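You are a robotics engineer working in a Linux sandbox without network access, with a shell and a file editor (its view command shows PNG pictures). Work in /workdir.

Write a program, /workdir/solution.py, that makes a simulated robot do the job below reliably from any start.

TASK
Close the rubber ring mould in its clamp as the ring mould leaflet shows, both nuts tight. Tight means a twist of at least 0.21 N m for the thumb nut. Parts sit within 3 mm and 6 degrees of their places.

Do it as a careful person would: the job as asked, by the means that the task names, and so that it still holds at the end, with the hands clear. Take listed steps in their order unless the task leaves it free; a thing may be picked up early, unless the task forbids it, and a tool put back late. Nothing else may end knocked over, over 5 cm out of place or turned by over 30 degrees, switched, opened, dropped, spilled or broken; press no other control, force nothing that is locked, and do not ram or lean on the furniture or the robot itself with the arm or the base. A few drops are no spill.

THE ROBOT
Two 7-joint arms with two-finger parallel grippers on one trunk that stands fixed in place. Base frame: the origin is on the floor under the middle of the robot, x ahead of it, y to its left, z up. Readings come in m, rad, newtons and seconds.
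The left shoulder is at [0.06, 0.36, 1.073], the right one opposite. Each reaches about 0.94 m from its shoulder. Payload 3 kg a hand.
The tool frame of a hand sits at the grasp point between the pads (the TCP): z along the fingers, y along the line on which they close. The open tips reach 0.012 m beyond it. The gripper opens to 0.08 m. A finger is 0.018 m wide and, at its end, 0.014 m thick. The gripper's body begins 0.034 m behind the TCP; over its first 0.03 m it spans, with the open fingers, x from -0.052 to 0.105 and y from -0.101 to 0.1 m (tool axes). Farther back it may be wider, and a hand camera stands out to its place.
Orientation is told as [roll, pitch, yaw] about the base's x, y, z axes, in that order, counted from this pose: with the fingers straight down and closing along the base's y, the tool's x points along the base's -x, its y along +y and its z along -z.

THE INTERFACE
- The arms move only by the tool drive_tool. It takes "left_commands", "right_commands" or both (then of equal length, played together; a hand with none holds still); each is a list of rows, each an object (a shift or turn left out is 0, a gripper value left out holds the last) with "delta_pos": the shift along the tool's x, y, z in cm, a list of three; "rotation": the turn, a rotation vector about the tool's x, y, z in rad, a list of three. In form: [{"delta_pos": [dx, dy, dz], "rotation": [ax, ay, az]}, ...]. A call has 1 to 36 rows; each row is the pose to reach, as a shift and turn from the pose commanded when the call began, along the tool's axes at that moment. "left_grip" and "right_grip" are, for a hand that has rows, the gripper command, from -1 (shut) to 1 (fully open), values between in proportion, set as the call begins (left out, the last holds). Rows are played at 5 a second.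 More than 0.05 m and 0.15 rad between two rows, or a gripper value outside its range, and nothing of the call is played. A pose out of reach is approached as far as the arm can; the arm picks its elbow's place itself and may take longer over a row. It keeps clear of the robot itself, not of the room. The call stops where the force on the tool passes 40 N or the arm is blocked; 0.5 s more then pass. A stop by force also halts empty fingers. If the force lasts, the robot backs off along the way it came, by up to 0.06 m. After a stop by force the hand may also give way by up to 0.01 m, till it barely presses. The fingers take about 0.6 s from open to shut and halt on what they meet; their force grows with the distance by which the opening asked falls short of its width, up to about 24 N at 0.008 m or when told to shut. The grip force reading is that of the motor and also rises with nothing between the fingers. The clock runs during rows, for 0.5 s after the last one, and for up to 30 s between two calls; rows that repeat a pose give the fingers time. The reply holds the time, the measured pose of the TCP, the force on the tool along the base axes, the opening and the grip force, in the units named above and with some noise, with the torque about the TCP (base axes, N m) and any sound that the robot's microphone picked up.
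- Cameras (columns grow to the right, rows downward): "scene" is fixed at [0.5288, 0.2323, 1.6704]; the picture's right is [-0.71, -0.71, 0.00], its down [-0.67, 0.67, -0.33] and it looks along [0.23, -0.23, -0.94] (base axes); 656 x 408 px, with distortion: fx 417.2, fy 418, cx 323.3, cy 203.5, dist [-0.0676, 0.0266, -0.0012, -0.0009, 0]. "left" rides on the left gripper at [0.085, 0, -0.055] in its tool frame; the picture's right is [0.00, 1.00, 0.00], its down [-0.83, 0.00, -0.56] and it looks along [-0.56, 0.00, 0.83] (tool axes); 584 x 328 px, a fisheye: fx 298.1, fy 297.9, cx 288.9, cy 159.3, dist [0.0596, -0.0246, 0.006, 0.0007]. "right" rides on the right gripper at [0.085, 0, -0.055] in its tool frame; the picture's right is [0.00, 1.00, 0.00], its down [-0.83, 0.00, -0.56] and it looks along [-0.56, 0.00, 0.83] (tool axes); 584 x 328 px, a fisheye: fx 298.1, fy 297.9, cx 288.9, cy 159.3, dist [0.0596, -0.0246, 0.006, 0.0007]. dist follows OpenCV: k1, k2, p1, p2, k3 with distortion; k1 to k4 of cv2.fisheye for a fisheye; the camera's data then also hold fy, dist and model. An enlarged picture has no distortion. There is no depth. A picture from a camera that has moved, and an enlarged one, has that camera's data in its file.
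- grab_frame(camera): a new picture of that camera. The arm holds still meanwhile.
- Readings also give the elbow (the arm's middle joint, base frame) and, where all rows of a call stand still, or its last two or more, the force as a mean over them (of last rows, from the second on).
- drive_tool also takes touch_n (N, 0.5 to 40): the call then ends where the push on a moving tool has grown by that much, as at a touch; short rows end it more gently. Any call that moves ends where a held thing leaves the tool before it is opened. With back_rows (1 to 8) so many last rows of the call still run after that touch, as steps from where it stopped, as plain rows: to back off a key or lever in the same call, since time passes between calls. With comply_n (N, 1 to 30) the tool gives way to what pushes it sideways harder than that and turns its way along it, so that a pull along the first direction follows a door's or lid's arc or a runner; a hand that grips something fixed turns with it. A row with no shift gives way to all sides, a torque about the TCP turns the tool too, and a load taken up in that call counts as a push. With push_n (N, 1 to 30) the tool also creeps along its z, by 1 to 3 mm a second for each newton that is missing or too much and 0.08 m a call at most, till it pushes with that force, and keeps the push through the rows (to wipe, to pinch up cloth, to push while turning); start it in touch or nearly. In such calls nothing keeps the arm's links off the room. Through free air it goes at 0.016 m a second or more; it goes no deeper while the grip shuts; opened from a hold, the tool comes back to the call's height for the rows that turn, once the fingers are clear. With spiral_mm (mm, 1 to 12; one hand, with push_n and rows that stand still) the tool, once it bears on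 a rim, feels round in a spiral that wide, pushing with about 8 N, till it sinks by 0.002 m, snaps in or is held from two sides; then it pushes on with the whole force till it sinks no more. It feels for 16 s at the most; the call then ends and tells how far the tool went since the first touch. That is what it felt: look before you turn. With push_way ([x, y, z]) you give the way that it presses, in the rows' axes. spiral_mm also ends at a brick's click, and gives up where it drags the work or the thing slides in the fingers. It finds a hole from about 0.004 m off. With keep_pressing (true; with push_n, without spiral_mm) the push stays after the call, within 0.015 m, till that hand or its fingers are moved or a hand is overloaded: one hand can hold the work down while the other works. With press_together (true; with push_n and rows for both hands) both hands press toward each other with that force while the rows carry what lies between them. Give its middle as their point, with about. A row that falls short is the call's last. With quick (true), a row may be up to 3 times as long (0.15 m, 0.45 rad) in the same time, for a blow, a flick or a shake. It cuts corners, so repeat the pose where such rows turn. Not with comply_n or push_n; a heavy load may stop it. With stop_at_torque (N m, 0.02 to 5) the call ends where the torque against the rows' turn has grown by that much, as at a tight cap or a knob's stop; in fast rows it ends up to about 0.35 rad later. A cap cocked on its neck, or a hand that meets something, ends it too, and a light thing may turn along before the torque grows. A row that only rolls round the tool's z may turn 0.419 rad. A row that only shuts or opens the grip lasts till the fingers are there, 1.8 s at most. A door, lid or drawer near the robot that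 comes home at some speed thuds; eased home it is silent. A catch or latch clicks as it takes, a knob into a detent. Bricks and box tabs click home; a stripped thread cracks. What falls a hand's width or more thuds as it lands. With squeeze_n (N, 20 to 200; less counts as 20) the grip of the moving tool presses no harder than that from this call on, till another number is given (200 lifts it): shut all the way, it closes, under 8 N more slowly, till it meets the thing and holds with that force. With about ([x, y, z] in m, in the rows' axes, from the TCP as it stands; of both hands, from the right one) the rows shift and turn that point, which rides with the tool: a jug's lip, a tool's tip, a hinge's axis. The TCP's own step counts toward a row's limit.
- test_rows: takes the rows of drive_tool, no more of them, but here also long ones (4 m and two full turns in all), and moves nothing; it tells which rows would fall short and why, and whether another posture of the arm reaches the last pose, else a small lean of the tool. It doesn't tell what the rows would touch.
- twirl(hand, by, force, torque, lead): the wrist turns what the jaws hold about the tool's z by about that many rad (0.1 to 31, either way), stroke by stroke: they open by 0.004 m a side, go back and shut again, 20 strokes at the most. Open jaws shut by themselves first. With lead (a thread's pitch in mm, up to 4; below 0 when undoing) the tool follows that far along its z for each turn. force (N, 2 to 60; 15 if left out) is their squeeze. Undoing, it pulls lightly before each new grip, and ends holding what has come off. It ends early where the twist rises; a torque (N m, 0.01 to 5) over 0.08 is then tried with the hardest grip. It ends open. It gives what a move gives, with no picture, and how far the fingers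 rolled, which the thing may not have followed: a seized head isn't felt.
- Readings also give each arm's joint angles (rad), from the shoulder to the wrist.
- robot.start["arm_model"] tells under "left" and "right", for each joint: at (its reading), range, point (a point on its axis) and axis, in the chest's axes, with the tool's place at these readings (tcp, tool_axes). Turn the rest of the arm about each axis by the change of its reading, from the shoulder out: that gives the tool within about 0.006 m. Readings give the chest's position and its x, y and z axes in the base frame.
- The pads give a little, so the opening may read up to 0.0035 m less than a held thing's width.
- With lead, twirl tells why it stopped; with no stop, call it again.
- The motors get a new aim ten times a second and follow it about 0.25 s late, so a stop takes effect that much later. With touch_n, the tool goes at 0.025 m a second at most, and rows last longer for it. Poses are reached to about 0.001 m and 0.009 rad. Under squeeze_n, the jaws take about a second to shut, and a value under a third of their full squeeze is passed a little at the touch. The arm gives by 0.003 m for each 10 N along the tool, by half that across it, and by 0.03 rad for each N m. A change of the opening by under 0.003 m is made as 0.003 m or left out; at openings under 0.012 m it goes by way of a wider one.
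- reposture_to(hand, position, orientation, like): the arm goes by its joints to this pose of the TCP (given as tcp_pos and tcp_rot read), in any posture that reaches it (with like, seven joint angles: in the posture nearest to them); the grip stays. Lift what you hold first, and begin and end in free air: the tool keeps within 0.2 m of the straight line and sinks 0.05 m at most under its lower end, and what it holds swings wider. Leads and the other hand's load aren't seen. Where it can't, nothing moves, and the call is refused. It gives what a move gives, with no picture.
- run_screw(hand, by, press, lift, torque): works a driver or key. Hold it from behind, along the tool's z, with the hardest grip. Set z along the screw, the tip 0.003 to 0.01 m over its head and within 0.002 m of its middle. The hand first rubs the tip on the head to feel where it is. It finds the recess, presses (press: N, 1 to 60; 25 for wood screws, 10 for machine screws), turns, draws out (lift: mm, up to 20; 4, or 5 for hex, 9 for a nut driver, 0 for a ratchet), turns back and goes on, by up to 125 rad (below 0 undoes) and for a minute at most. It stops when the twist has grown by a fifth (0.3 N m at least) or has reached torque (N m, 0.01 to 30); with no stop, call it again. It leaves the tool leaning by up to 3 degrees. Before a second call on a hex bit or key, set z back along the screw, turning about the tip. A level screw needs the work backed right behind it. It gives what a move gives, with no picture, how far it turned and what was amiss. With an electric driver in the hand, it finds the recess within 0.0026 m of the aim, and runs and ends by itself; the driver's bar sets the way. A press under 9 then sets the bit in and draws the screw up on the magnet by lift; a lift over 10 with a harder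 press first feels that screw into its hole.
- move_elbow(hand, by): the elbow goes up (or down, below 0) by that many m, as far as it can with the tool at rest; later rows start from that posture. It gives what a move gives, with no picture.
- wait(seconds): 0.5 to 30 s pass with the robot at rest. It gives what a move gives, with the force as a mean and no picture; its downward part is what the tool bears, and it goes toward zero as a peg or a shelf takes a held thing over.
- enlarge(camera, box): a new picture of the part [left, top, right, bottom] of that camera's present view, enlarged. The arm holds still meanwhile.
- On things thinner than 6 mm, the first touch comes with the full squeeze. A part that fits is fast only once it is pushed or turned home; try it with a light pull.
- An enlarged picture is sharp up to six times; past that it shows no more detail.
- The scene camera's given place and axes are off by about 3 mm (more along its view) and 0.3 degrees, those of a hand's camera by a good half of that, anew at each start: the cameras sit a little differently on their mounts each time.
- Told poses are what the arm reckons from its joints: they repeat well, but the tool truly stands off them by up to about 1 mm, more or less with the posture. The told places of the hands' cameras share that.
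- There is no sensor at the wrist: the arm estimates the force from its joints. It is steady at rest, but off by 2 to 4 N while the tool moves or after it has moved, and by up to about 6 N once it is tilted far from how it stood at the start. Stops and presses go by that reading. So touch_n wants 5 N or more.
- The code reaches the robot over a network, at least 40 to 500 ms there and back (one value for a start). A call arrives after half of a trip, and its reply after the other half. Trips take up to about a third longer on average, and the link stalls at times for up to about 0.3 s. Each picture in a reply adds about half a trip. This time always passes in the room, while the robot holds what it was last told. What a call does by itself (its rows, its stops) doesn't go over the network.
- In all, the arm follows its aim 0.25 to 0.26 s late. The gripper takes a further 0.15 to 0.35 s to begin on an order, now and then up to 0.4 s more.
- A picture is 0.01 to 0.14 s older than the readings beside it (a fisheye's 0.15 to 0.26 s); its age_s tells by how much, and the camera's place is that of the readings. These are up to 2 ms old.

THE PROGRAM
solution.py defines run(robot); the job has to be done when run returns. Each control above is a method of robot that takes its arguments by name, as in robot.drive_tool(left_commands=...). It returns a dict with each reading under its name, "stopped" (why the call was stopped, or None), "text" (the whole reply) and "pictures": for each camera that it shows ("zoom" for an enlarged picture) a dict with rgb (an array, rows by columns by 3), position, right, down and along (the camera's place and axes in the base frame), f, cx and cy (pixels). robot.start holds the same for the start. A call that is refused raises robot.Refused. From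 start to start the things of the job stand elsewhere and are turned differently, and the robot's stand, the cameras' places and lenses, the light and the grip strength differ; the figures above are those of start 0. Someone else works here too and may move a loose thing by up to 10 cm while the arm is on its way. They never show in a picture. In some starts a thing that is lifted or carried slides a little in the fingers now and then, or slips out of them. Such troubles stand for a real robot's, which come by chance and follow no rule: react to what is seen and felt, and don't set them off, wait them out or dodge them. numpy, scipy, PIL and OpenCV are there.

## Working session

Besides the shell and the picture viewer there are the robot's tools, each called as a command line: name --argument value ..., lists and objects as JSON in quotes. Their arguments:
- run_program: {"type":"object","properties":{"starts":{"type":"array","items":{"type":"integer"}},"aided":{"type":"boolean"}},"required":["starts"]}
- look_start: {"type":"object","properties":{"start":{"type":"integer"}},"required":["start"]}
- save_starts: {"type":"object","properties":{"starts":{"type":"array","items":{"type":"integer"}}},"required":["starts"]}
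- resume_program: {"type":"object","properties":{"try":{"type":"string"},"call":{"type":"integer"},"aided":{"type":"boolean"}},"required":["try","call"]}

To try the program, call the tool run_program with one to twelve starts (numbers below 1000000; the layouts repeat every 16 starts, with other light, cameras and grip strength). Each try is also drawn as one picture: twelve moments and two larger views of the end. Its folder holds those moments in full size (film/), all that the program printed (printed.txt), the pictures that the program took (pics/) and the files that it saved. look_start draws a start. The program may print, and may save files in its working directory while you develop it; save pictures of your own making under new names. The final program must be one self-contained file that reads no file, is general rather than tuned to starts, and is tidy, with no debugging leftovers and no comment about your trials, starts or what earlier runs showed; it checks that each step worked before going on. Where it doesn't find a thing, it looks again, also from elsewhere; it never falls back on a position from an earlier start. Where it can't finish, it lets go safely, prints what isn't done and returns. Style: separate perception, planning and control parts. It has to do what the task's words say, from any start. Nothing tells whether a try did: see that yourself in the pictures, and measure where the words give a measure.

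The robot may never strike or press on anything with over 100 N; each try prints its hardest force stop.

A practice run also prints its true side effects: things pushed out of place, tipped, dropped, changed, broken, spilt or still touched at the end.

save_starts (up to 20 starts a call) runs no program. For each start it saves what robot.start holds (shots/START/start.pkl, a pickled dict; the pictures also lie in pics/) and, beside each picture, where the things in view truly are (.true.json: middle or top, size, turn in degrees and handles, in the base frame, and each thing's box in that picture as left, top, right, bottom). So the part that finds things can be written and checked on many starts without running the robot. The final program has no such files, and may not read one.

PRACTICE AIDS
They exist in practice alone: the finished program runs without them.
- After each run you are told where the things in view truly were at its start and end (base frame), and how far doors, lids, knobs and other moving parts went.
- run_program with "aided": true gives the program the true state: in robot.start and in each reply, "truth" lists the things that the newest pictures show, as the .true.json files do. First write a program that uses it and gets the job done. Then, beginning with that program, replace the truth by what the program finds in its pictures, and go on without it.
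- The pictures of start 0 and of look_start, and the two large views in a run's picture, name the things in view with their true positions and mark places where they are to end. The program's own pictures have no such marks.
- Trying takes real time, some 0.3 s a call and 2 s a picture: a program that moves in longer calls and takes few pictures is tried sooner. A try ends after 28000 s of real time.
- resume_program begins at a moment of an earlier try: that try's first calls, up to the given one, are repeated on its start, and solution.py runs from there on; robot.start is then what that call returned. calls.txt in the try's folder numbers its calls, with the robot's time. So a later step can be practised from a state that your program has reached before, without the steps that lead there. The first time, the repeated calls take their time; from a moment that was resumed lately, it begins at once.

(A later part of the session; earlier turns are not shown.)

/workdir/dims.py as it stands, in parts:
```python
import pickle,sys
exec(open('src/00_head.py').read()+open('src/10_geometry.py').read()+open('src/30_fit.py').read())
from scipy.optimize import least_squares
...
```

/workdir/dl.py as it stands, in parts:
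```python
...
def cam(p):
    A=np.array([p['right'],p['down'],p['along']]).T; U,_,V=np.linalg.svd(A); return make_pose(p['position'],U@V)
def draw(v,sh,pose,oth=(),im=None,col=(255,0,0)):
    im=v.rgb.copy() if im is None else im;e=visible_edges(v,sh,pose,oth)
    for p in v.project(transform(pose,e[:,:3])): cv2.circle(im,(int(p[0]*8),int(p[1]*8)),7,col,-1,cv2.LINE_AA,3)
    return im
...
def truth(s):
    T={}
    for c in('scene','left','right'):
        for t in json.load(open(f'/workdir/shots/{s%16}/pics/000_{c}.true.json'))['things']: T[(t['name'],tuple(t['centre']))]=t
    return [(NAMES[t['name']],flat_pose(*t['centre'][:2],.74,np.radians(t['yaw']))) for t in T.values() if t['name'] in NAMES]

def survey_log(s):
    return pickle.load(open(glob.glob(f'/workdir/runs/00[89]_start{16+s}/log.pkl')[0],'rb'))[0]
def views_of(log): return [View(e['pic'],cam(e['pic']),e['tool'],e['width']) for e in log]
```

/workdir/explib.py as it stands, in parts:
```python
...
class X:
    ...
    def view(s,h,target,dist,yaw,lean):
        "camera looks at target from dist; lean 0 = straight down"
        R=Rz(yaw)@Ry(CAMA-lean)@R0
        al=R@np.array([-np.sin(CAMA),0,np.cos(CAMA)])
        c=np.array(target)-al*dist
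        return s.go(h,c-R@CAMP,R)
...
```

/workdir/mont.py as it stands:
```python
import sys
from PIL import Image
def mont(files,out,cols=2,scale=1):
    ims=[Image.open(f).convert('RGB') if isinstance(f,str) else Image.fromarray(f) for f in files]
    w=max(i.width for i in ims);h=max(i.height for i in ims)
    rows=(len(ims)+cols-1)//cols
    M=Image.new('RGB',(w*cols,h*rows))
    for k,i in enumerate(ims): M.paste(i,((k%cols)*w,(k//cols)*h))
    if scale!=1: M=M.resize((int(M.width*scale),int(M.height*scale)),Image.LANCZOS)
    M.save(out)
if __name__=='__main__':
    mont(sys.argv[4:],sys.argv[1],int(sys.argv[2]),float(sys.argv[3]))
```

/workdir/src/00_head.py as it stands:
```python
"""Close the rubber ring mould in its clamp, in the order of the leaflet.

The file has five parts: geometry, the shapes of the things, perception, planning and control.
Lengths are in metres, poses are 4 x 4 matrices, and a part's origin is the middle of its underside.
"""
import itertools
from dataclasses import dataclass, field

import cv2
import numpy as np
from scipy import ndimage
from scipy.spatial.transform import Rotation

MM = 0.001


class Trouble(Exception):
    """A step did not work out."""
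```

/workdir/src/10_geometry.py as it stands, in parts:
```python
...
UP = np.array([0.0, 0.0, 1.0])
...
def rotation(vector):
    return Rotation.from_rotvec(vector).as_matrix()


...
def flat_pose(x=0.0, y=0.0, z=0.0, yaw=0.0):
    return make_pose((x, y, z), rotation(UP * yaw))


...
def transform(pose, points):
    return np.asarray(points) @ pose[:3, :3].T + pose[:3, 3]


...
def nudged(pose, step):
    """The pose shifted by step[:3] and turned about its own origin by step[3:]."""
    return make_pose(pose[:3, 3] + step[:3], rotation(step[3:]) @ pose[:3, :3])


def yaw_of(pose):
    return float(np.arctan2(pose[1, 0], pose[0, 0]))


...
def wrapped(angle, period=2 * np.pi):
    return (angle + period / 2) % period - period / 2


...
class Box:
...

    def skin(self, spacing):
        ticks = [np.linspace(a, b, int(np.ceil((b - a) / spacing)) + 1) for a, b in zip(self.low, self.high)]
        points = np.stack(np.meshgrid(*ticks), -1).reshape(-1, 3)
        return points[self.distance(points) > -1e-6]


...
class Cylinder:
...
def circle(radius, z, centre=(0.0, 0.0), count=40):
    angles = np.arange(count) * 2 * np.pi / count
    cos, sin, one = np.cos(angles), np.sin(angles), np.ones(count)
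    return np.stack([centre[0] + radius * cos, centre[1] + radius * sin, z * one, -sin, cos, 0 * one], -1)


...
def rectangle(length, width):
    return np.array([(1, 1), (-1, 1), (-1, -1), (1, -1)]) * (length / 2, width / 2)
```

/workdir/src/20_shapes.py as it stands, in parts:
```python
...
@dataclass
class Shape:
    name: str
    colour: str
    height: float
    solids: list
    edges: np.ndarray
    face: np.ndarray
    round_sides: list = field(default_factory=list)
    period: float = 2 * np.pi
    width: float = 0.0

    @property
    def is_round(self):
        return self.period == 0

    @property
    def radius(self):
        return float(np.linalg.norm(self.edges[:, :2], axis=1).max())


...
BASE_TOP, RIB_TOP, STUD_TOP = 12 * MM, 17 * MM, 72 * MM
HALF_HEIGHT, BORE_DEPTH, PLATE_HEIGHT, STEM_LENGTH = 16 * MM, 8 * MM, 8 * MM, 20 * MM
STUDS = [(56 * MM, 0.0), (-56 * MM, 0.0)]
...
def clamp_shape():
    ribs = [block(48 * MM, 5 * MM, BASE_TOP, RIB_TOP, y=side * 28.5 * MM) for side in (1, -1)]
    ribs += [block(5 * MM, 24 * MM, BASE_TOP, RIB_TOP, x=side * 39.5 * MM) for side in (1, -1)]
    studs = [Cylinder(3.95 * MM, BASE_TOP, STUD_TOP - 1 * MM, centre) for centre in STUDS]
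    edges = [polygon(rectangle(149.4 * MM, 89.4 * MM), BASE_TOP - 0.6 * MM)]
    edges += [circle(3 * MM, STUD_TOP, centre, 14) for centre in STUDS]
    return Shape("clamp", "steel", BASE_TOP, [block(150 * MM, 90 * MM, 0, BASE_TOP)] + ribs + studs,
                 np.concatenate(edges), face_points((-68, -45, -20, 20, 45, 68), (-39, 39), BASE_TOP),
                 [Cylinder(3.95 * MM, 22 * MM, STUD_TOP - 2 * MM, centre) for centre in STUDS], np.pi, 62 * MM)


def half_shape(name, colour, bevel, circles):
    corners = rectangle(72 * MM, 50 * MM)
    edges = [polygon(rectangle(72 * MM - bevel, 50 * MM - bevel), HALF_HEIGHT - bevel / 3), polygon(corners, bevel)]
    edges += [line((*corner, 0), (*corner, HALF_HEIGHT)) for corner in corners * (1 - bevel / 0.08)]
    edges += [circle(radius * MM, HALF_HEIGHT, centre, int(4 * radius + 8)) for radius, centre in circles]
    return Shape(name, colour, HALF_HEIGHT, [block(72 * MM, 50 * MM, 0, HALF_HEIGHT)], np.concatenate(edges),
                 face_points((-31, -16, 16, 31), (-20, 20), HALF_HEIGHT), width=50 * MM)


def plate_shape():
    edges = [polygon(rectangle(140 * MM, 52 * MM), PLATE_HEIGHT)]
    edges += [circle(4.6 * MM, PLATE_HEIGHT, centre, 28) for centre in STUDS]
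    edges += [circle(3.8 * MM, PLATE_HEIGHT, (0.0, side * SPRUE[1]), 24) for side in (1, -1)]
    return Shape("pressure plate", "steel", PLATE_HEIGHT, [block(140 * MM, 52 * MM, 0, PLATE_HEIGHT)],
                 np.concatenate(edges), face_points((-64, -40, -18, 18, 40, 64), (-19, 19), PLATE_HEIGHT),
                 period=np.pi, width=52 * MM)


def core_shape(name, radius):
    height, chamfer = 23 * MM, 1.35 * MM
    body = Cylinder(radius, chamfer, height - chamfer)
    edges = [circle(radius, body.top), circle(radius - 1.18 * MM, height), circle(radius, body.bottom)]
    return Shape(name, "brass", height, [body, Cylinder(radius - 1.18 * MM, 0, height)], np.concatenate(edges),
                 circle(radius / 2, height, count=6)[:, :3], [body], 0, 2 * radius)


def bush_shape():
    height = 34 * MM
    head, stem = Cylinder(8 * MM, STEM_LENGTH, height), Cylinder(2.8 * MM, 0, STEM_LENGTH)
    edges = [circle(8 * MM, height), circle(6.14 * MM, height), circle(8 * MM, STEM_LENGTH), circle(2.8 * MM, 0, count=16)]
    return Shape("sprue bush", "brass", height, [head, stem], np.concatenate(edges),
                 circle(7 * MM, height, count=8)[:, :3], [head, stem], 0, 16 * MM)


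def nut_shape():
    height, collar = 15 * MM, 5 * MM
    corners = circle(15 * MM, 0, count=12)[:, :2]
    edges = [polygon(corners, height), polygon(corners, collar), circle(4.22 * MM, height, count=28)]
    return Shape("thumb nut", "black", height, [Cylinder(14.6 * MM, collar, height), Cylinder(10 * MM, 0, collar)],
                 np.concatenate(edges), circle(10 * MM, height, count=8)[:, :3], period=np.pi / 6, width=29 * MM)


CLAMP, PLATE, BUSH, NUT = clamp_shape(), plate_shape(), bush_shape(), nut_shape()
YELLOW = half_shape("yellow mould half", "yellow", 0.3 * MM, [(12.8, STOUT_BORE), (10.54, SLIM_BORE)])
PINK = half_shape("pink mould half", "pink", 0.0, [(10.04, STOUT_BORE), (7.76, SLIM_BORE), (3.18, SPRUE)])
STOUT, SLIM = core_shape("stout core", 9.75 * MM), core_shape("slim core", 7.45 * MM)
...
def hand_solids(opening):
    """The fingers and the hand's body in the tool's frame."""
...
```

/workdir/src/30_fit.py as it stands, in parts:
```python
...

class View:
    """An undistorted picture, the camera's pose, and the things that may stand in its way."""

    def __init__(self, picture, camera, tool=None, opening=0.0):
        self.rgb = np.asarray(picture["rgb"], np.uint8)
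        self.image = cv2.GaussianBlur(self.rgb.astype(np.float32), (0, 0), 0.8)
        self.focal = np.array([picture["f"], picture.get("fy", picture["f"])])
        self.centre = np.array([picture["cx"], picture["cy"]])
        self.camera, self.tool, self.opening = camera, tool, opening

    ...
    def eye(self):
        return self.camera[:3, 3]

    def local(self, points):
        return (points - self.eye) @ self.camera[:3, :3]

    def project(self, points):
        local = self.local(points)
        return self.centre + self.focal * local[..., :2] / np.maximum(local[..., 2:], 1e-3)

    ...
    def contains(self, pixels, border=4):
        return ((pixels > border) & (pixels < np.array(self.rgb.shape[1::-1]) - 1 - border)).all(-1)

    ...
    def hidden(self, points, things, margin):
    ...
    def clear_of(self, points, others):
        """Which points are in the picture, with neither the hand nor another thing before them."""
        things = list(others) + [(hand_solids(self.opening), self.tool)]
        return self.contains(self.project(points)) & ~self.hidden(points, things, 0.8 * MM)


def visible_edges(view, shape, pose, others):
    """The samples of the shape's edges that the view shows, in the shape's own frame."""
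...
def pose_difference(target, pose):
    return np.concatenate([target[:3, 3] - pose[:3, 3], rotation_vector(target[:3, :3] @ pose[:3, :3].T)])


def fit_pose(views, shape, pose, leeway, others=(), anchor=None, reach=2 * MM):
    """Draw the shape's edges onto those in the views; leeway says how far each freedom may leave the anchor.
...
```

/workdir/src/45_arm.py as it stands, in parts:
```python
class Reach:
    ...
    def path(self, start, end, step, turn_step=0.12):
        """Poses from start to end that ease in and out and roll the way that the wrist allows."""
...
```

View /workdir/v/sv.png

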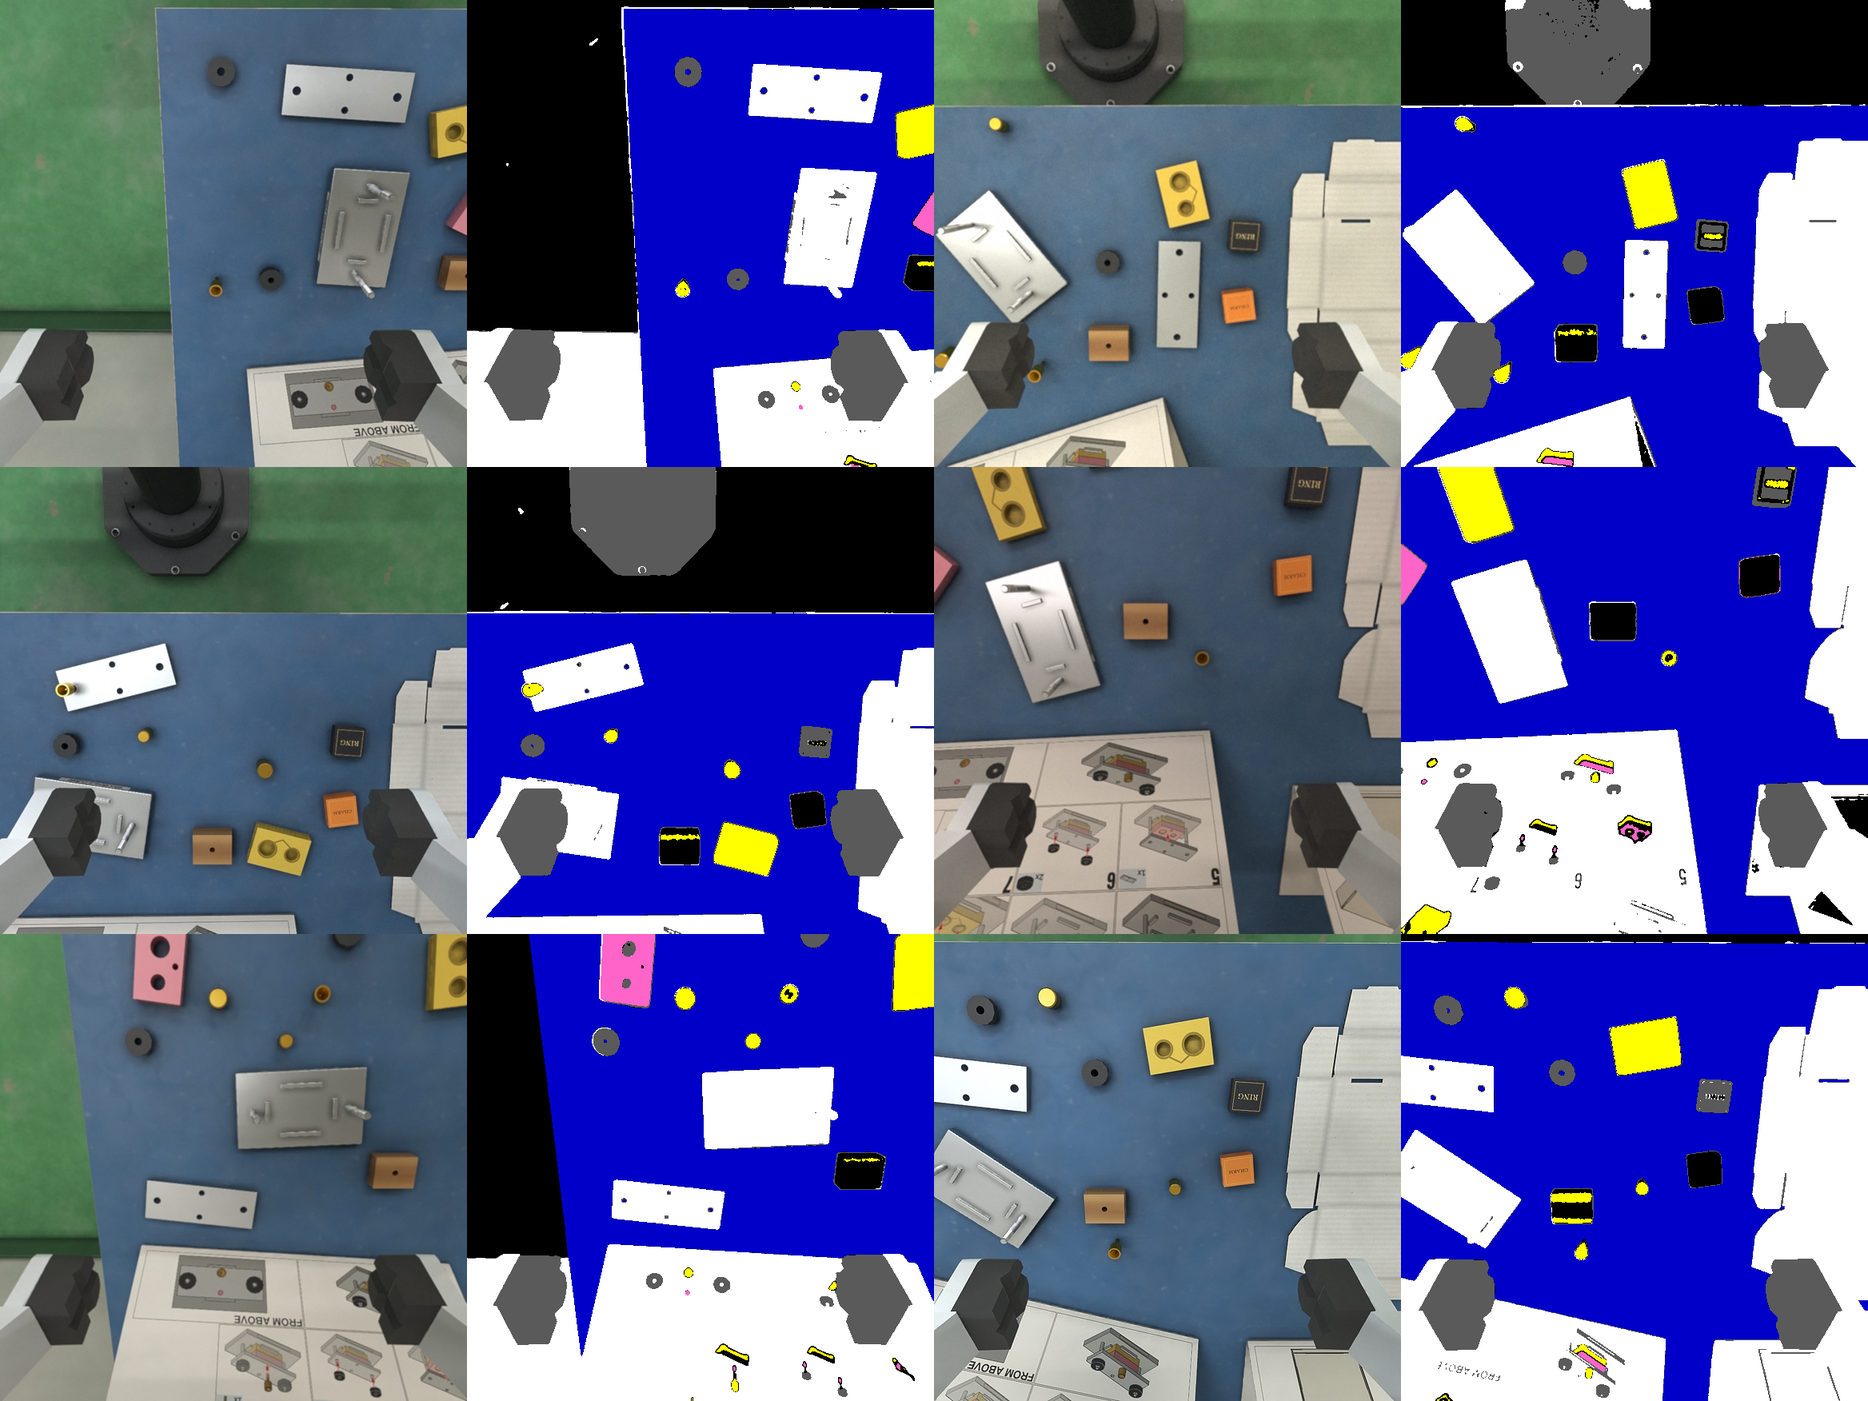

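```bash
cd /workdir && python - <<'E'
import re
s=open('src/20_shapes.py').read()
s=s.replace('''    width: float = 0.0

    @property
    def is_round''','''    width: float = 0.0
    outline: np.ndarray = None
    waist: float = 0.0

    @property
    def is_round''')
s=s.replace('''class Shape:
    name''','''class Shape:
    """A part: its solids, the edges that a picture shows of it, and points on its top face.

    It looks the same after a turn by period, is gripped across width, and has the given outline
    from the height of its waist up to its top.
    """

    name''')
s=s.replace("for centre in STUDS], np.pi, 62 * MM)","for centre in STUDS], np.pi, 62 * MM,\n                 rectangle(150 * MM, 90 * MM), BASE_TOP)")
s=s.replace("HALF_HEIGHT), width=50 * MM)","HALF_HEIGHT), width=50 * MM, outline=corners, waist=3 * MM)")
s=s.replace("period=np.pi, width=52 * MM)","period=np.pi, width=52 * MM, outline=rectangle(140 * MM, 52 * MM), waist=PLATE_HEIGHT)")
s=s.replace('Shape(name, "brass", height','Shape(name, "gold", height').replace('"sprue bush", "brass"','"sprue bush", "gold"').replace('"yellow mould half", "yellow"','"yellow mould half", "gold"')
s=s.replace("[body], 0, 2 * radius)","[body], 0, 2 * radius, circle(radius, 0)[:, :2], 10 * MM)")
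s=s.replace("[head, stem], 0, 16 * MM)","[head, stem], 0, 16 * MM, circle(8 * MM, 0)[:, :2], 24 * MM)")
s=s.replace("period=np.pi / 6, width=29 * MM)","period=np.pi / 6, width=29 * MM,\n                 outline=corners, waist=collar + 2 * MM)")
open('src/20_shapes.py','w').write(s)
s=open('src/30_fit.py').read()
s=s.replace('''    def __init__(self, picture, camera, tool=None, opening=0.0):
''','''    def __init__(self, picture, camera, blockers=()):
''').replace("self.camera, self.tool, self.opening = camera, tool, opening","self.camera, self.blockers = camera, list(blockers)")
s=s.replace('''        things = list(others) + [(hand_solids(self.opening), self.tool)]
        return self.contains(self.project(points)) & ~self.hidden(points, things, 0.8 * MM)
''','''        return self.contains(self.project(points)) & ~self.hidden(points, list(others) + self.blockers, 0.8 * MM)

    def shadow_of(self, things, margin):
        """The pixels that the things cover."""
        mask = np.zeros(self.rgb.shape[:2], np.uint8)
        for solids, pose in things:
            for solid in solids:
                points = transform(pose, solid.grown(margin).skin(30 * MM))
                if self.local(points)[:, 2].min() > 0.02:
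                    cv2.fillConvexPoly(mask, cv2.convexHull(self.project(points).round().astype(np.int32)), 1)
        return mask > 0

    @cached_property
    def unblocked(self):
        return ~self.shadow_of(self.blockers, 2 * MM)

    @cached_property
    def colours(self):
        """A mask for each colour that matters."""
        hue, saturation, value = np.moveaxis(cv2.cvtColor(self.image / 255, cv2.COLOR_RGB2HSV), -1, 0)
        blue = (hue > 190) & (hue < 240) & (saturation > 0.22)
        light = np.median(value[blue]) if blue.mean() > 0.02 else 0.45
        return {"table": blue,
                "pink": ((hue > 315) | (hue < 10)) & (saturation > 0.17) & (saturation < 0.6),
                "gold": (hue > 30) & (hue < 80) & (saturation > 0.3),
                "steel": (saturation < 0.22) & (value > 0.7 * light),
                "black": (saturation < 0.26) & (value < 0.9 * light)}

    def from_above(self, mask, z):
        """The mask laid onto the map's grid at height z, with NaN where the view shows nothing."""
        plane = np.array([[0, Grid.CELL, Grid.LOW[0] - self.eye[0]], [Grid.CELL, 0, Grid.LOW[1] - self.eye[1]],
                          [0, 0, z - self.eye[2]]])
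        lens = np.array([[self.focal[0], 0, self.centre[0]], [0, self.focal[1], self.centre[1]], [0, 0, 1]])
        return cv2.warpPerspective(np.where(self.unblocked, mask, np.nan).astype(np.float32),
                                   lens @ self.camera[:3, :3].T @ plane, Grid.SHAPE[::-1],
                                   flags=cv2.INTER_LINEAR | cv2.WARP_INVERSE_MAP, borderValue=np.nan)
''')
s=s.replace('''class View:''','''class Grid:
    """A map of the table from above: rows run along x, columns along y."""

    CELL, LOW, SHAPE = 2 * MM, np.array([0.2, -0.7]), (520, 700)

    @classmethod
    def cells(cls, points):
        cells = np.clip(np.rint((points[..., :2] - cls.LOW) / cls.CELL), 0, np.subtract(cls.SHAPE, 1)).astype(int)
        return cells[..., 0], cells[..., 1]

    @classmethod
    def place(cls, cell):
        return cls.LOW + np.asarray(cell) * cls.CELL

    @classmethod
    def paint(cls, image, points, value):
        """Fill the convex hull of the points."""
        corners = np.rint(16 * (points[:, :2] - cls.LOW)[:, ::-1] / cls.CELL).astype(np.int32)
        return cv2.fillConvexPoly(image, cv2.convexHull(corners), value, shift=4)

    @classmethod
    def depth_inside(cls, mask):
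        return cv2.distanceTransform(mask.astype(np.uint8), cv2.DIST_L2, 5) * cls.CELL


class View:''')
open('src/30_fit.py','w').write(s)
s=open('src/10_geometry.py').read()
s=s.replace('''    def skin(self, spacing):
        ticks''','''    def grown(self, margin):
        return Box(np.subtract(self.low, margin), np.add(self.high, margin))

    def skin(self, spacing):
        ticks''').replace('''    def skin(self, spacing):
        levels''','''    def grown(self, margin):
        return Cylinder(self.radius + margin, self.bottom - margin, self.top + margin, self.centre)

    def skin(self, spacing):
        levels''')
open('src/10_geometry.py','w').write(s)
s=open('src/00_head.py').read()
s=s.replace("from dataclasses import dataclass, field\n","from dataclasses import dataclass, field\nfrom functools import cached_property\n")
open('src/00_head.py','w').write(s)
s=open('dl.py').read()
s=s.replace("View(e['pic'],cam(e['pic']),e['tool'],e['width'])","View(e['pic'],cam(e['pic']),[(hand_solids(e['width']),e['tool'])])")
open('dl.py','w').write(s)
E
cat > src/35_find.py <<'E'
ON_TABLE = (0.01, 0.01, 0.3 * MM, 0.002, 0.002, 0.3)
ANY_HEIGHT = (0.01, 0.01, 0.01, 0.002, 0.002, 0.3)


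def leeway_for(shape, leeway):
    """A round part has no turn about its axis to be found."""
    return leeway[:5] + (1e-3,) if shape.is_round else leeway


def hull_slice(views, masks, z):
    """The cells at height z that every view shows inside its mask; NaN where none looks."""
    return np.fmin.reduce([view.from_above(mask, z) for view, mask in zip(views, masks)])


def table_height(views):
    """Roughly the height at which the views agree best on where the table's top shows."""
    def discord(z):
        layers = [view.from_above(view.colours["table"], z) for view in views]
        shared = np.isfinite(layers).sum(0) > 1
        most, least = np.fmax.reduce(layers)[shared], np.fmin.reduce(layers)[shared]
        return (most - least).sum() / max(most.sum(), 1.0) if most.sum() > 2000 else 1.0

    rough = min(np.arange(0.56, 0.92, 0.02), key=discord)
    return min(rough + np.arange(-16, 17, 4) * MM, key=discord) - 4 * MM


def outline_template(shape, yaw):
    """Weights that add up the cells inside the outline and take off those in a band around it."""
    corners = shape.outline @ rotation(UP * yaw)[:2, :2].T
    half = int(np.abs(corners).max() / Grid.CELL) + 4
    inside = np.zeros((8 * (2 * half + 1),) * 2, np.uint8)
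    cv2.fillConvexPoly(inside, np.rint(8 * (corners[:, ::-1] / Grid.CELL + half) + 3.5).astype(np.int32), 1)
    band = (cv2.distanceTransform(1 - inside, cv2.DIST_L2, 3) < 20) & (inside == 0)
    inside, band = (cv2.resize(part.astype(np.float32), None, fx=1 / 8, fy=1 / 8, interpolation=cv2.INTER_AREA)
                    for part in (inside, band))
    return inside / inside.sum() - band / band.sum()


def outline_matches(views, shape, table, allowed, colours):
    """Poses at which the shape's outline stands out in its colours, the best first, with their scores."""
    evidence = hull_slice(views, [np.any([view.colours[name] for name in colours], 0) for view in views], table + shape.height)
    if shape.waist < shape.height:
        evidence = np.fmin(evidence, hull_slice(views, [~view.colours["table"] for view in views], table + shape.waist))
    evidence = np.nan_to_num(evidence, nan=0.4)
    yaws = np.arange(0, np.pi, np.radians(5)) if shape.period >= np.pi else [0.0]
    scores = np.array([cv2.filter2D(evidence, -1, outline_template(shape, yaw)) for yaw in yaws])
    best = scores.max(0) * allowed
    peaks = np.argwhere((best > 0.42) & (best == ndimage.maximum_filter(best, int(shape.width / Grid.CELL))))
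    peaks = sorted(map(tuple, peaks), key=lambda cell: -best[cell])[:5]
    return [(flat_pose(*Grid.place(cell), table, yaws[scores[:, cell[0], cell[1]].argmax()]), float(best[cell])) for cell in peaks]


def look_alike_turns(shape):
    """Turns that leave the outline as it is, or nearly, but not the part."""
    return {2 * np.pi: (0.0, np.pi), np.pi / 6: (0.0, np.pi / 12)}.get(shape.period, (0.0,))


def fit_any_way_round(views, shape, pose, leeway, others, reach=3 * MM):
    fits = [fit_pose(views, shape, pose @ flat_pose(yaw=turn), leeway_for(shape, leeway), others, reach=reach)
            for turn in look_alike_turns(shape)]
    return max(fits, key=lambda fit: fit[1])


def sightings(views, shape, table, allowed, others=(), leeway=ON_TABLE, colours=None):
    """Where the views show a part of this shape standing on the table: (merit, shape, pose), merit up to 1."""
    found = []
    for guess, score in outline_matches(views, shape, table, allowed, colours or [shape.colour]):
        pose, support = fit_any_way_round(views, shape, guess, leeway, others)
        if support > 0.35:
            found.append((np.sqrt(support * score), shape, pose))
    return found
E
cat > /tmp/a.py <<'E'
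import sys; sys.path.insert(0,'/workdir')
from dl import *
for s in range(int(sys.argv[1]),int(sys.argv[2])):
    T=truth(s);V=views_of(survey_log(s));t0=time.time()
    z=table_height(V)
    free=np.fmax.reduce([v.from_above(v.colours['table'],z) for v in V])>.5
    bulk=Grid.depth_inside(~(Grid.depth_inside(~free)>.06))<.06
    zs=[]
    for sh in (PINK,YELLOW,PLATE):
        f=sightings(V,sh,z,~bulk,leeway=ANY_HEIGHT)
        if f: zs.append(max(f,key=lambda a:a[0])[2][2,3])
    print(s,'z',round(z*1e3),np.array(zs)*1e3,round(time.time()-t0,1))
    z=np.median(zs)
    for sh in (CLAMP,PLATE,YELLOW,PINK,NUT,STOUT,SLIM,BUSH):
        o=''
        for m,_,p in sightings(V,sh,z,~bulk):
            d,a,b=min(((np.linalg.norm(b[:2,3]-p[:2,3]),a,b) for a,b in T),key=lambda x:x[0])
            if a is sh and d<.006: o+=f' [{m:.2f} {d*1e3:.1f}mm {np.degrees(wrapped(yaw_of(p)-yaw_of(b),sh.period)) if sh.period else 0:.0f}]'
            else: o+=f' ({m:.2f} {a.name.split()[0] if d<.03 else "?"})'
        print(' |',sh.name.split()[0],o,end='')
    print(round(time.time()-t0,1))
E
python /tmp/a.py 0 4
```

```text
0 z 748 [743.17 743.65 743.66] 2.7
 | clamp  [0.72 1.9mm -3] | pressure  [0.90 1.1mm -0] | yellow  [0.84 0.7mm -0] | pink  [0.84 1.3mm 0] | thumb  [0.86 0.6mm -3] [0.79 0.9mm -1] | stout  [0.79 1.2mm 0] (0.53 sprue) (0.54 slim) (0.48 ?) | slim  [0.85 1.2mm 0] (0.76 sprue) (0.54 stout) (0.52 ?) (0.54 ?) | sprue  [0.86 1.2mm 0] (0.56 stout)6.7
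1 z 748 [746.75 746.5  740.  ] 2.6
 | clamp  [0.75 2.2mm 0] | pressure  [0.79 2.4mm 0] | yellow  [0.88 0.8mm -0] | pink  [0.69 1.3mm 0] | thumb  [0.87 0.9mm 3] [0.54 2.3mm -4] [0.54 2.9mm 1] | stout  [0.84 0.8mm 0] (0.46 ?) (0.46 ?) (0.42 ?) | slim  (0.55 stout) (0.56 ?) (0.68 sprue) (0.49 ?) (0.49 ?) | sprue  [0.62 3.1mm 0]6.5
2 z 740 [737.88 737.5  734.82] 2.7
 | clamp  [0.77 1.5mm -0] | pressure  [0.63 2.3mm 1] | yellow  [0.85 2.2mm 0] | pink  [0.72 3.7mm 0] | thumb  [0.88 1.5mm 4] [0.70 3.2mm 7] | stout  [0.79 3.6mm 0] (0.48 ?) (0.47 ?) | slim  (0.63 sprue) (0.54 ?) (0.53 stout) (0.47 ?) (0.48 ?) | sprue  (0.59 stout) [0.69 1.8mm 0]6.5
3 z 744 [744.52 739.57 738.53] 2.5
 | clamp  [0.70 2.3mm 0] | pressure  [0.88 0.8mm -0] | yellow  [0.84 0.9mm 1] | pink  [0.85 2.3mm 1] | thumb  [0.83 2.1mm -2] [0.66 3.1mm 11] | stout  [0.80 2.0mm 0] (0.44 ?) (0.44 ?) (0.50 ?) | slim  (0.50 ?) (0.49 stout) [0.57 1.9mm 0] (0.44 ?) (0.47 sprue) | sprue  (0.59 stout) [0.72 3.5mm 0]6.6
```

```bash
cd /workdir && python - <<'E'
s=open('src/35_find.py').read()
a=s.index('def fit_any_way_round');b=s.index('def sightings')
s=s[:a]+'''def fit_view_by_view(views, shape, pose, others):
    """The mean of the fits to each view alone, which bears cameras that disagree a little."""
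    shown = [len(visible_edges(view, shape, pose, others)) for view in views]
    fits = [fit_pose([view], shape, pose, leeway_for(shape, ON_TABLE), others, reach=4 * MM)
            for view, count in zip(views, shown) if count > 0.6 * max(shown)]
    weights = np.array([support for _, support in fits]) ** 3 + 1e-6
    if not fits:
        return pose, 0.0
    step = np.average([pose_difference(fitted, pose) for fitted, _ in fits], 0, weights)
    return nudged(pose, step), float(np.mean([support for _, support in fits]))


def sightings(views, shape, table, allowed, others=(), colours=None):
    """Where the views show a part of this shape standing on the table: (merit, shape, pose), merit up to 1."""
    found = []
    for guess, score in outline_matches(views, shape, table, allowed, colours or [shape.colour]):
        fits = [fit_view_by_view(views, shape, guess @ flat_pose(yaw=turn), others) for turn in look_alike_turns(shape)]
        pose, support = max(fits, key=lambda fit: fit[1])
        if support > 0.45:
            found.append((support * np.sqrt(score), shape, pose))
    return found
'''
open('src/35_find.py','w').write(s)
s=open('src/30_fit.py').read()
s=s.replace('(hue > 30) & (hue < 80)','(hue > 34) & (hue < 80)')
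open('src/30_fit.py','w').write(s)
s=open('/tmp/a.py').read()
s=s.replace("f=sightings(V,sh,z,~bulk,leeway=ANY_HEIGHT)","f=sightings(V,sh,z,~bulk)").replace("zs.append(max(f,key=lambda a:a[0])[2][2,3])","zs.append(fit_pose(V,sh,max(f,key=lambda a:a[0])[2],ANY_HEIGHT,reach=4*MM)[0][2,3])")
s=s.replace("if a is sh and d<.006: o+=f' [{m:.2f} {d*1e3:.1f}mm","if a is sh and d<.008: o+=f' [{m:.2f} {d*1e3:.0f}mm").replace("sh.name.split()[0],o","sh.name[:3],o").replace("a.name.split()[0]","a.name[:3]")
s=s.replace("round(time.time()-t0,1))\n    z=","end='')\n    z=")
open('/tmp/a.py','w').write(s)
E
(python /tmp/a.py 0 8 > /tmp/o1 & python /tmp/a.py 8 16 > /tmp/o2; wait); cat /tmp/o1 /tmp/o2
```

```text
0 z 748 [743.2  743.65 743.66] | cla  [0.57 1mm -4] | pre  [0.92 1mm -0] | yel  [0.89 1mm -0] | pin  [0.80 1mm 0] | thu  [0.85 0mm 0] [0.77 1mm -2] | sto  [0.70 1mm 0] (0.37 sli) (0.30 ?) | sli  [0.79 1mm 0] (0.70 spr) | spr  [0.81 1mm 0] (0.40 sli)6.9
1 z 748 [741.39 746.5  740.01] | cla  [0.79 1mm 1] | pre  [0.93 0mm 0] | yel  [0.88 3mm 0] | pin  [0.79 0mm 0] | thu  [0.85 1mm 3] [0.73 1mm -2] | sto  [0.72 2mm 0] (0.35 ?) (0.30 ?) | sli  [0.69 0mm 0] (0.41 sto) | spr  (0.41 sto)7.4
2 z 740 [737.86 737.5  734.8 ] | cla  [0.77 1mm -0] | pre  [0.93 2mm 0] | yel  [0.83 2mm 0] | pin  [0.79 2mm 0] | thu  [0.83 1mm 4] [0.82 2mm -0] | sto  [0.77 4mm 0] (0.34 ?) | sli  (0.38 sto) [0.60 2mm 0] | spr 6.4
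3 z 744 [744.51 739.56 738.53] | cla  [0.79 3mm 1] | pre  [0.89 1mm -0] | yel  [0.80 1mm 1] | pin  [0.85 2mm 1] | thu  [0.89 2mm -3] [0.78 2mm -1] | sto  [0.79 2mm 0] (0.37 ?) | sli  (0.36 sto) [0.62 2mm 0] | spr 6.8
4 z 744 [739.   738.93 739.32] | cla  [0.61 1mm -1] | pre  [0.93 1mm -0] | yel  [0.76 0mm 1] | pin  [0.83 1mm -0] | thu  [0.76 0mm -0] [0.59 2mm 3] | sto  [0.76 2mm 0] (0.32 ?) | sli  [0.75 1mm 0] (0.35 ?) | spr  [0.73 1mm 0] (0.38 sli)7.1
5 z 744 [744.29 732.94 735.73] | cla  [0.65 2mm -1] | pre  [0.88 2mm 0] | yel  [0.81 3mm 0] | pin  [0.83 4mm -0] | thu  [0.68 3mm 1] [0.68 4mm -3] | sto  [0.52 2mm 0] | sli  [0.71 3mm 0] (0.61 spr) (0.34 ?) | spr  [0.75 2mm 0] (0.35 sli)7.0
6 z 748 [745.23 742.01 744.91] | cla  [0.51 3mm -2] | pre  [0.90 1mm -0] | yel  [0.94 2mm -1] | pin  [0.82 3mm -0] | thu  [0.82 2mm 0] [0.84 3mm 1] | sto  [0.50 3mm 0] (0.30 ?) (0.31 ?) | sli  (0.52 spr) [0.51 3mm 0] | spr  [0.67 5mm 0] (0.30 yel)6.8
7 z 740 [738.66 736.64 737.56] | cla  [0.77 1mm 0] | pre  [0.89 1mm -0] | yel  [0.90 1mm 0] | pin  [0.82 0mm -0] | thu  [0.88 1mm -6] [0.83 1mm -3] | sto  [0.83 1mm 0] | sli  [0.82 1mm 0] | spr  (0.68 sli)6.7
8 z 744 [739.01 739.19 738.  ] | cla  [0.74 1mm 0] | pre  [0.90 1mm -0] | yel  [0.78 3mm 1] | pin  [0.76 1mm -1] | thu  [0.86 1mm -1] [0.83 1mm -0] | sto  [0.86 1mm 0] (0.32 yel) | sli  (0.36 sto) [0.59 1mm 0] | spr  (0.51 sto) [0.70 1mm 0]8.3
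9 z 744 [738.71 738.88 740.78] | cla  [0.75 2mm -0] | pre  [0.88 3mm 0] | yel  [0.80 2mm -0] | pin  [0.81 2mm -0] | thu  [0.65 3mm 1] [0.68 1mm 7] [0.68 1mm 6] | sto  [0.84 3mm 0] | sli  [0.48 1mm 0] | spr 7.7
10 z 744 [741.79 737.46 741.46] | cla  [0.89 2mm -0] | pre  [0.93 1mm -0] | yel  [0.76 3mm 0] | pin  [0.83 1mm 0] | thu  [0.88 3mm -3] [0.81 1mm -1] | sto  [0.71 3mm 0] | sli  (0.42 sto) [0.72 0mm 0] (0.67 spr) | spr  [0.70 3mm 0]8.9
11 z 744 [736.82 739.01 740.74] | cla  [0.76 0mm -1] | pre  [0.84 0mm 0] | yel  [0.84 2mm 0] | pin  [0.80 4mm -0] | thu  [0.89 2mm -2] [0.75 1mm -2] | sto  [0.75 1mm 0] | sli  [0.62 2mm 0] | spr  (0.42 sto) [0.39 1mm 0]7.1
12 z 752 [746.45 742.96 749.26] | cla  [0.49 2mm 3] | pre  [0.91 2mm 0] | yel  [0.76 1mm -0] | pin  [0.74 2mm 0] | thu  [0.81 2mm 4] [0.78 2mm -5] | sto  [0.72 1mm 0] | sli  (0.39 sto) [0.57 3mm 0] [0.57 3mm 0] | spr  (0.53 sto)6.3
13 z 752 [744.04 743.58 740.89] | cla  [0.75 2mm -1] | pre  [0.89 2mm -0] | yel  [0.91 1mm -0] | pin  [0.89 1mm 1] | thu  [0.79 2mm 3] [0.72 1mm 3] | sto  [0.69 2mm 0] (0.32 sli) (0.36 sli) (0.31 spr) | sli  [0.70 1mm 0] (0.41 sto) (0.69 spr) | spr  (0.43 sto) [0.76 2mm 0] (0.35 ?)7.4
14 z 752 [745.9  743.04 746.49] | cla  [0.49 3mm -2] | pre  [0.84 3mm -0] | yel  [0.84 3mm 0] | pin  [0.82 3mm -0] | thu  [0.82 4mm 1] [0.80 2mm 6] | sto  [0.66 4mm 0] | sli  [0.59 3mm 0] | spr 9.0
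15 z 744 [740.34 745.42 741.39] | cla  [0.62 2mm 0] | pre  [0.93 0mm -0] | yel  [0.94 1mm 0] | pin  [0.84 1mm -0] | thu  [0.80 0mm 1] [0.76 1mm 1] | sto  [0.61 1mm 0] (0.43 spr) (0.30 ?) (0.33 ?) | sli  (0.41 sto) [0.76 1mm 0] (0.74 spr) | spr  [0.82 1mm 0] (0.46 sli)6.7
```

```bash
cd /workdir && cat > /tmp/b.py <<'E'
import sys; sys.path.insert(0,'/workdir')
from dl import *
L=[]
for s in (0,12,14,6):
    T=truth(s);V=views_of(survey_log(s))
    p0=[p for a,p in T if a is CLAMP][0]
    g=outline_matches(V,CLAMP,.744,1,['steel'])[0][0]
    print(s,pose_difference(g,p0)*1e3)
    for v in V:
        if len(visible_edges(v,CLAMP,g,()))<150: continue
        p,sup=fit_pose([v],CLAMP,g,ON_TABLE,reach=4*MM);print('  ',pose_difference(p,p0)*1e3,sup)
        c=v.project(p0[:3,3]).astype(int);im=np.pad(draw(v,CLAMP,p),((110,110),(110,110),(0,0)))
        L.append(cv2.resize(im[c[1]:c[1]+220,c[0]:c[0]+220],None,fx=1.5,fy=1.5))
mont(L[:12],'v/a.png',6,1)
L=[]
for s in range(16):
    T=truth(s);V=views_of(survey_log(s))
    for sh in (STOUT,SLIM,BUSH):
        p0=[p for a,p in T if a is sh][0]
        v=max(V,key=lambda v:len(visible_edges(v,sh,p0,())))
        c=v.project(p0[:3,3]+[0,0,.02]).astype(int);im=np.pad(v.rgb,((25,25),(25,25),(0,0)))
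        L.append(cv2.resize(im[c[1]:c[1]+50,c[0]:c[0]+50],None,fx=2.5,fy=2.5,interpolation=cv2.INTER_CUBIC))
mont(L[0::3]+L[1::3]+L[2::3],'v/b.png',16,1)
mont(['v/a.png','v/b.png'],'v/c.png',1,.9)
E
python /tmp/b.py
```

```text
0 [  -2.      0.      4.      0.      0.   3106.69]
   [  -0.61    3.97    4.08   -1.31    1.12 3028.18] 0.4845733344554901
   [  -0.92   -1.87    4.03   -0.42   -0.01 3095.34] 0.7049474716186523
12 [   -2.       2.       4.      -0.      -0.   -3089.23]
   [    0.48     2.09     3.98     0.34    -1.34 -3090.04] 0.6397046446800232
14 [  -2.     -2.      4.      0.      0.   3141.59]
   [  -2.36   -1.92    3.87   -1.23    1.63 3121.25] 0.5034047961235046
6 [  -3.      2.      4.      0.      0.   3124.14]
   [  -1.65    0.19    3.98   -0.18    0.08 3130.35] 0.4262014329433441
   [  -1.57    3.45    3.98    0.14    0.12 3097.79] 0.5766211152076721
   [  -1.99    0.47    3.93    0.63    0.11 3097.24] 0.5882828235626221
```

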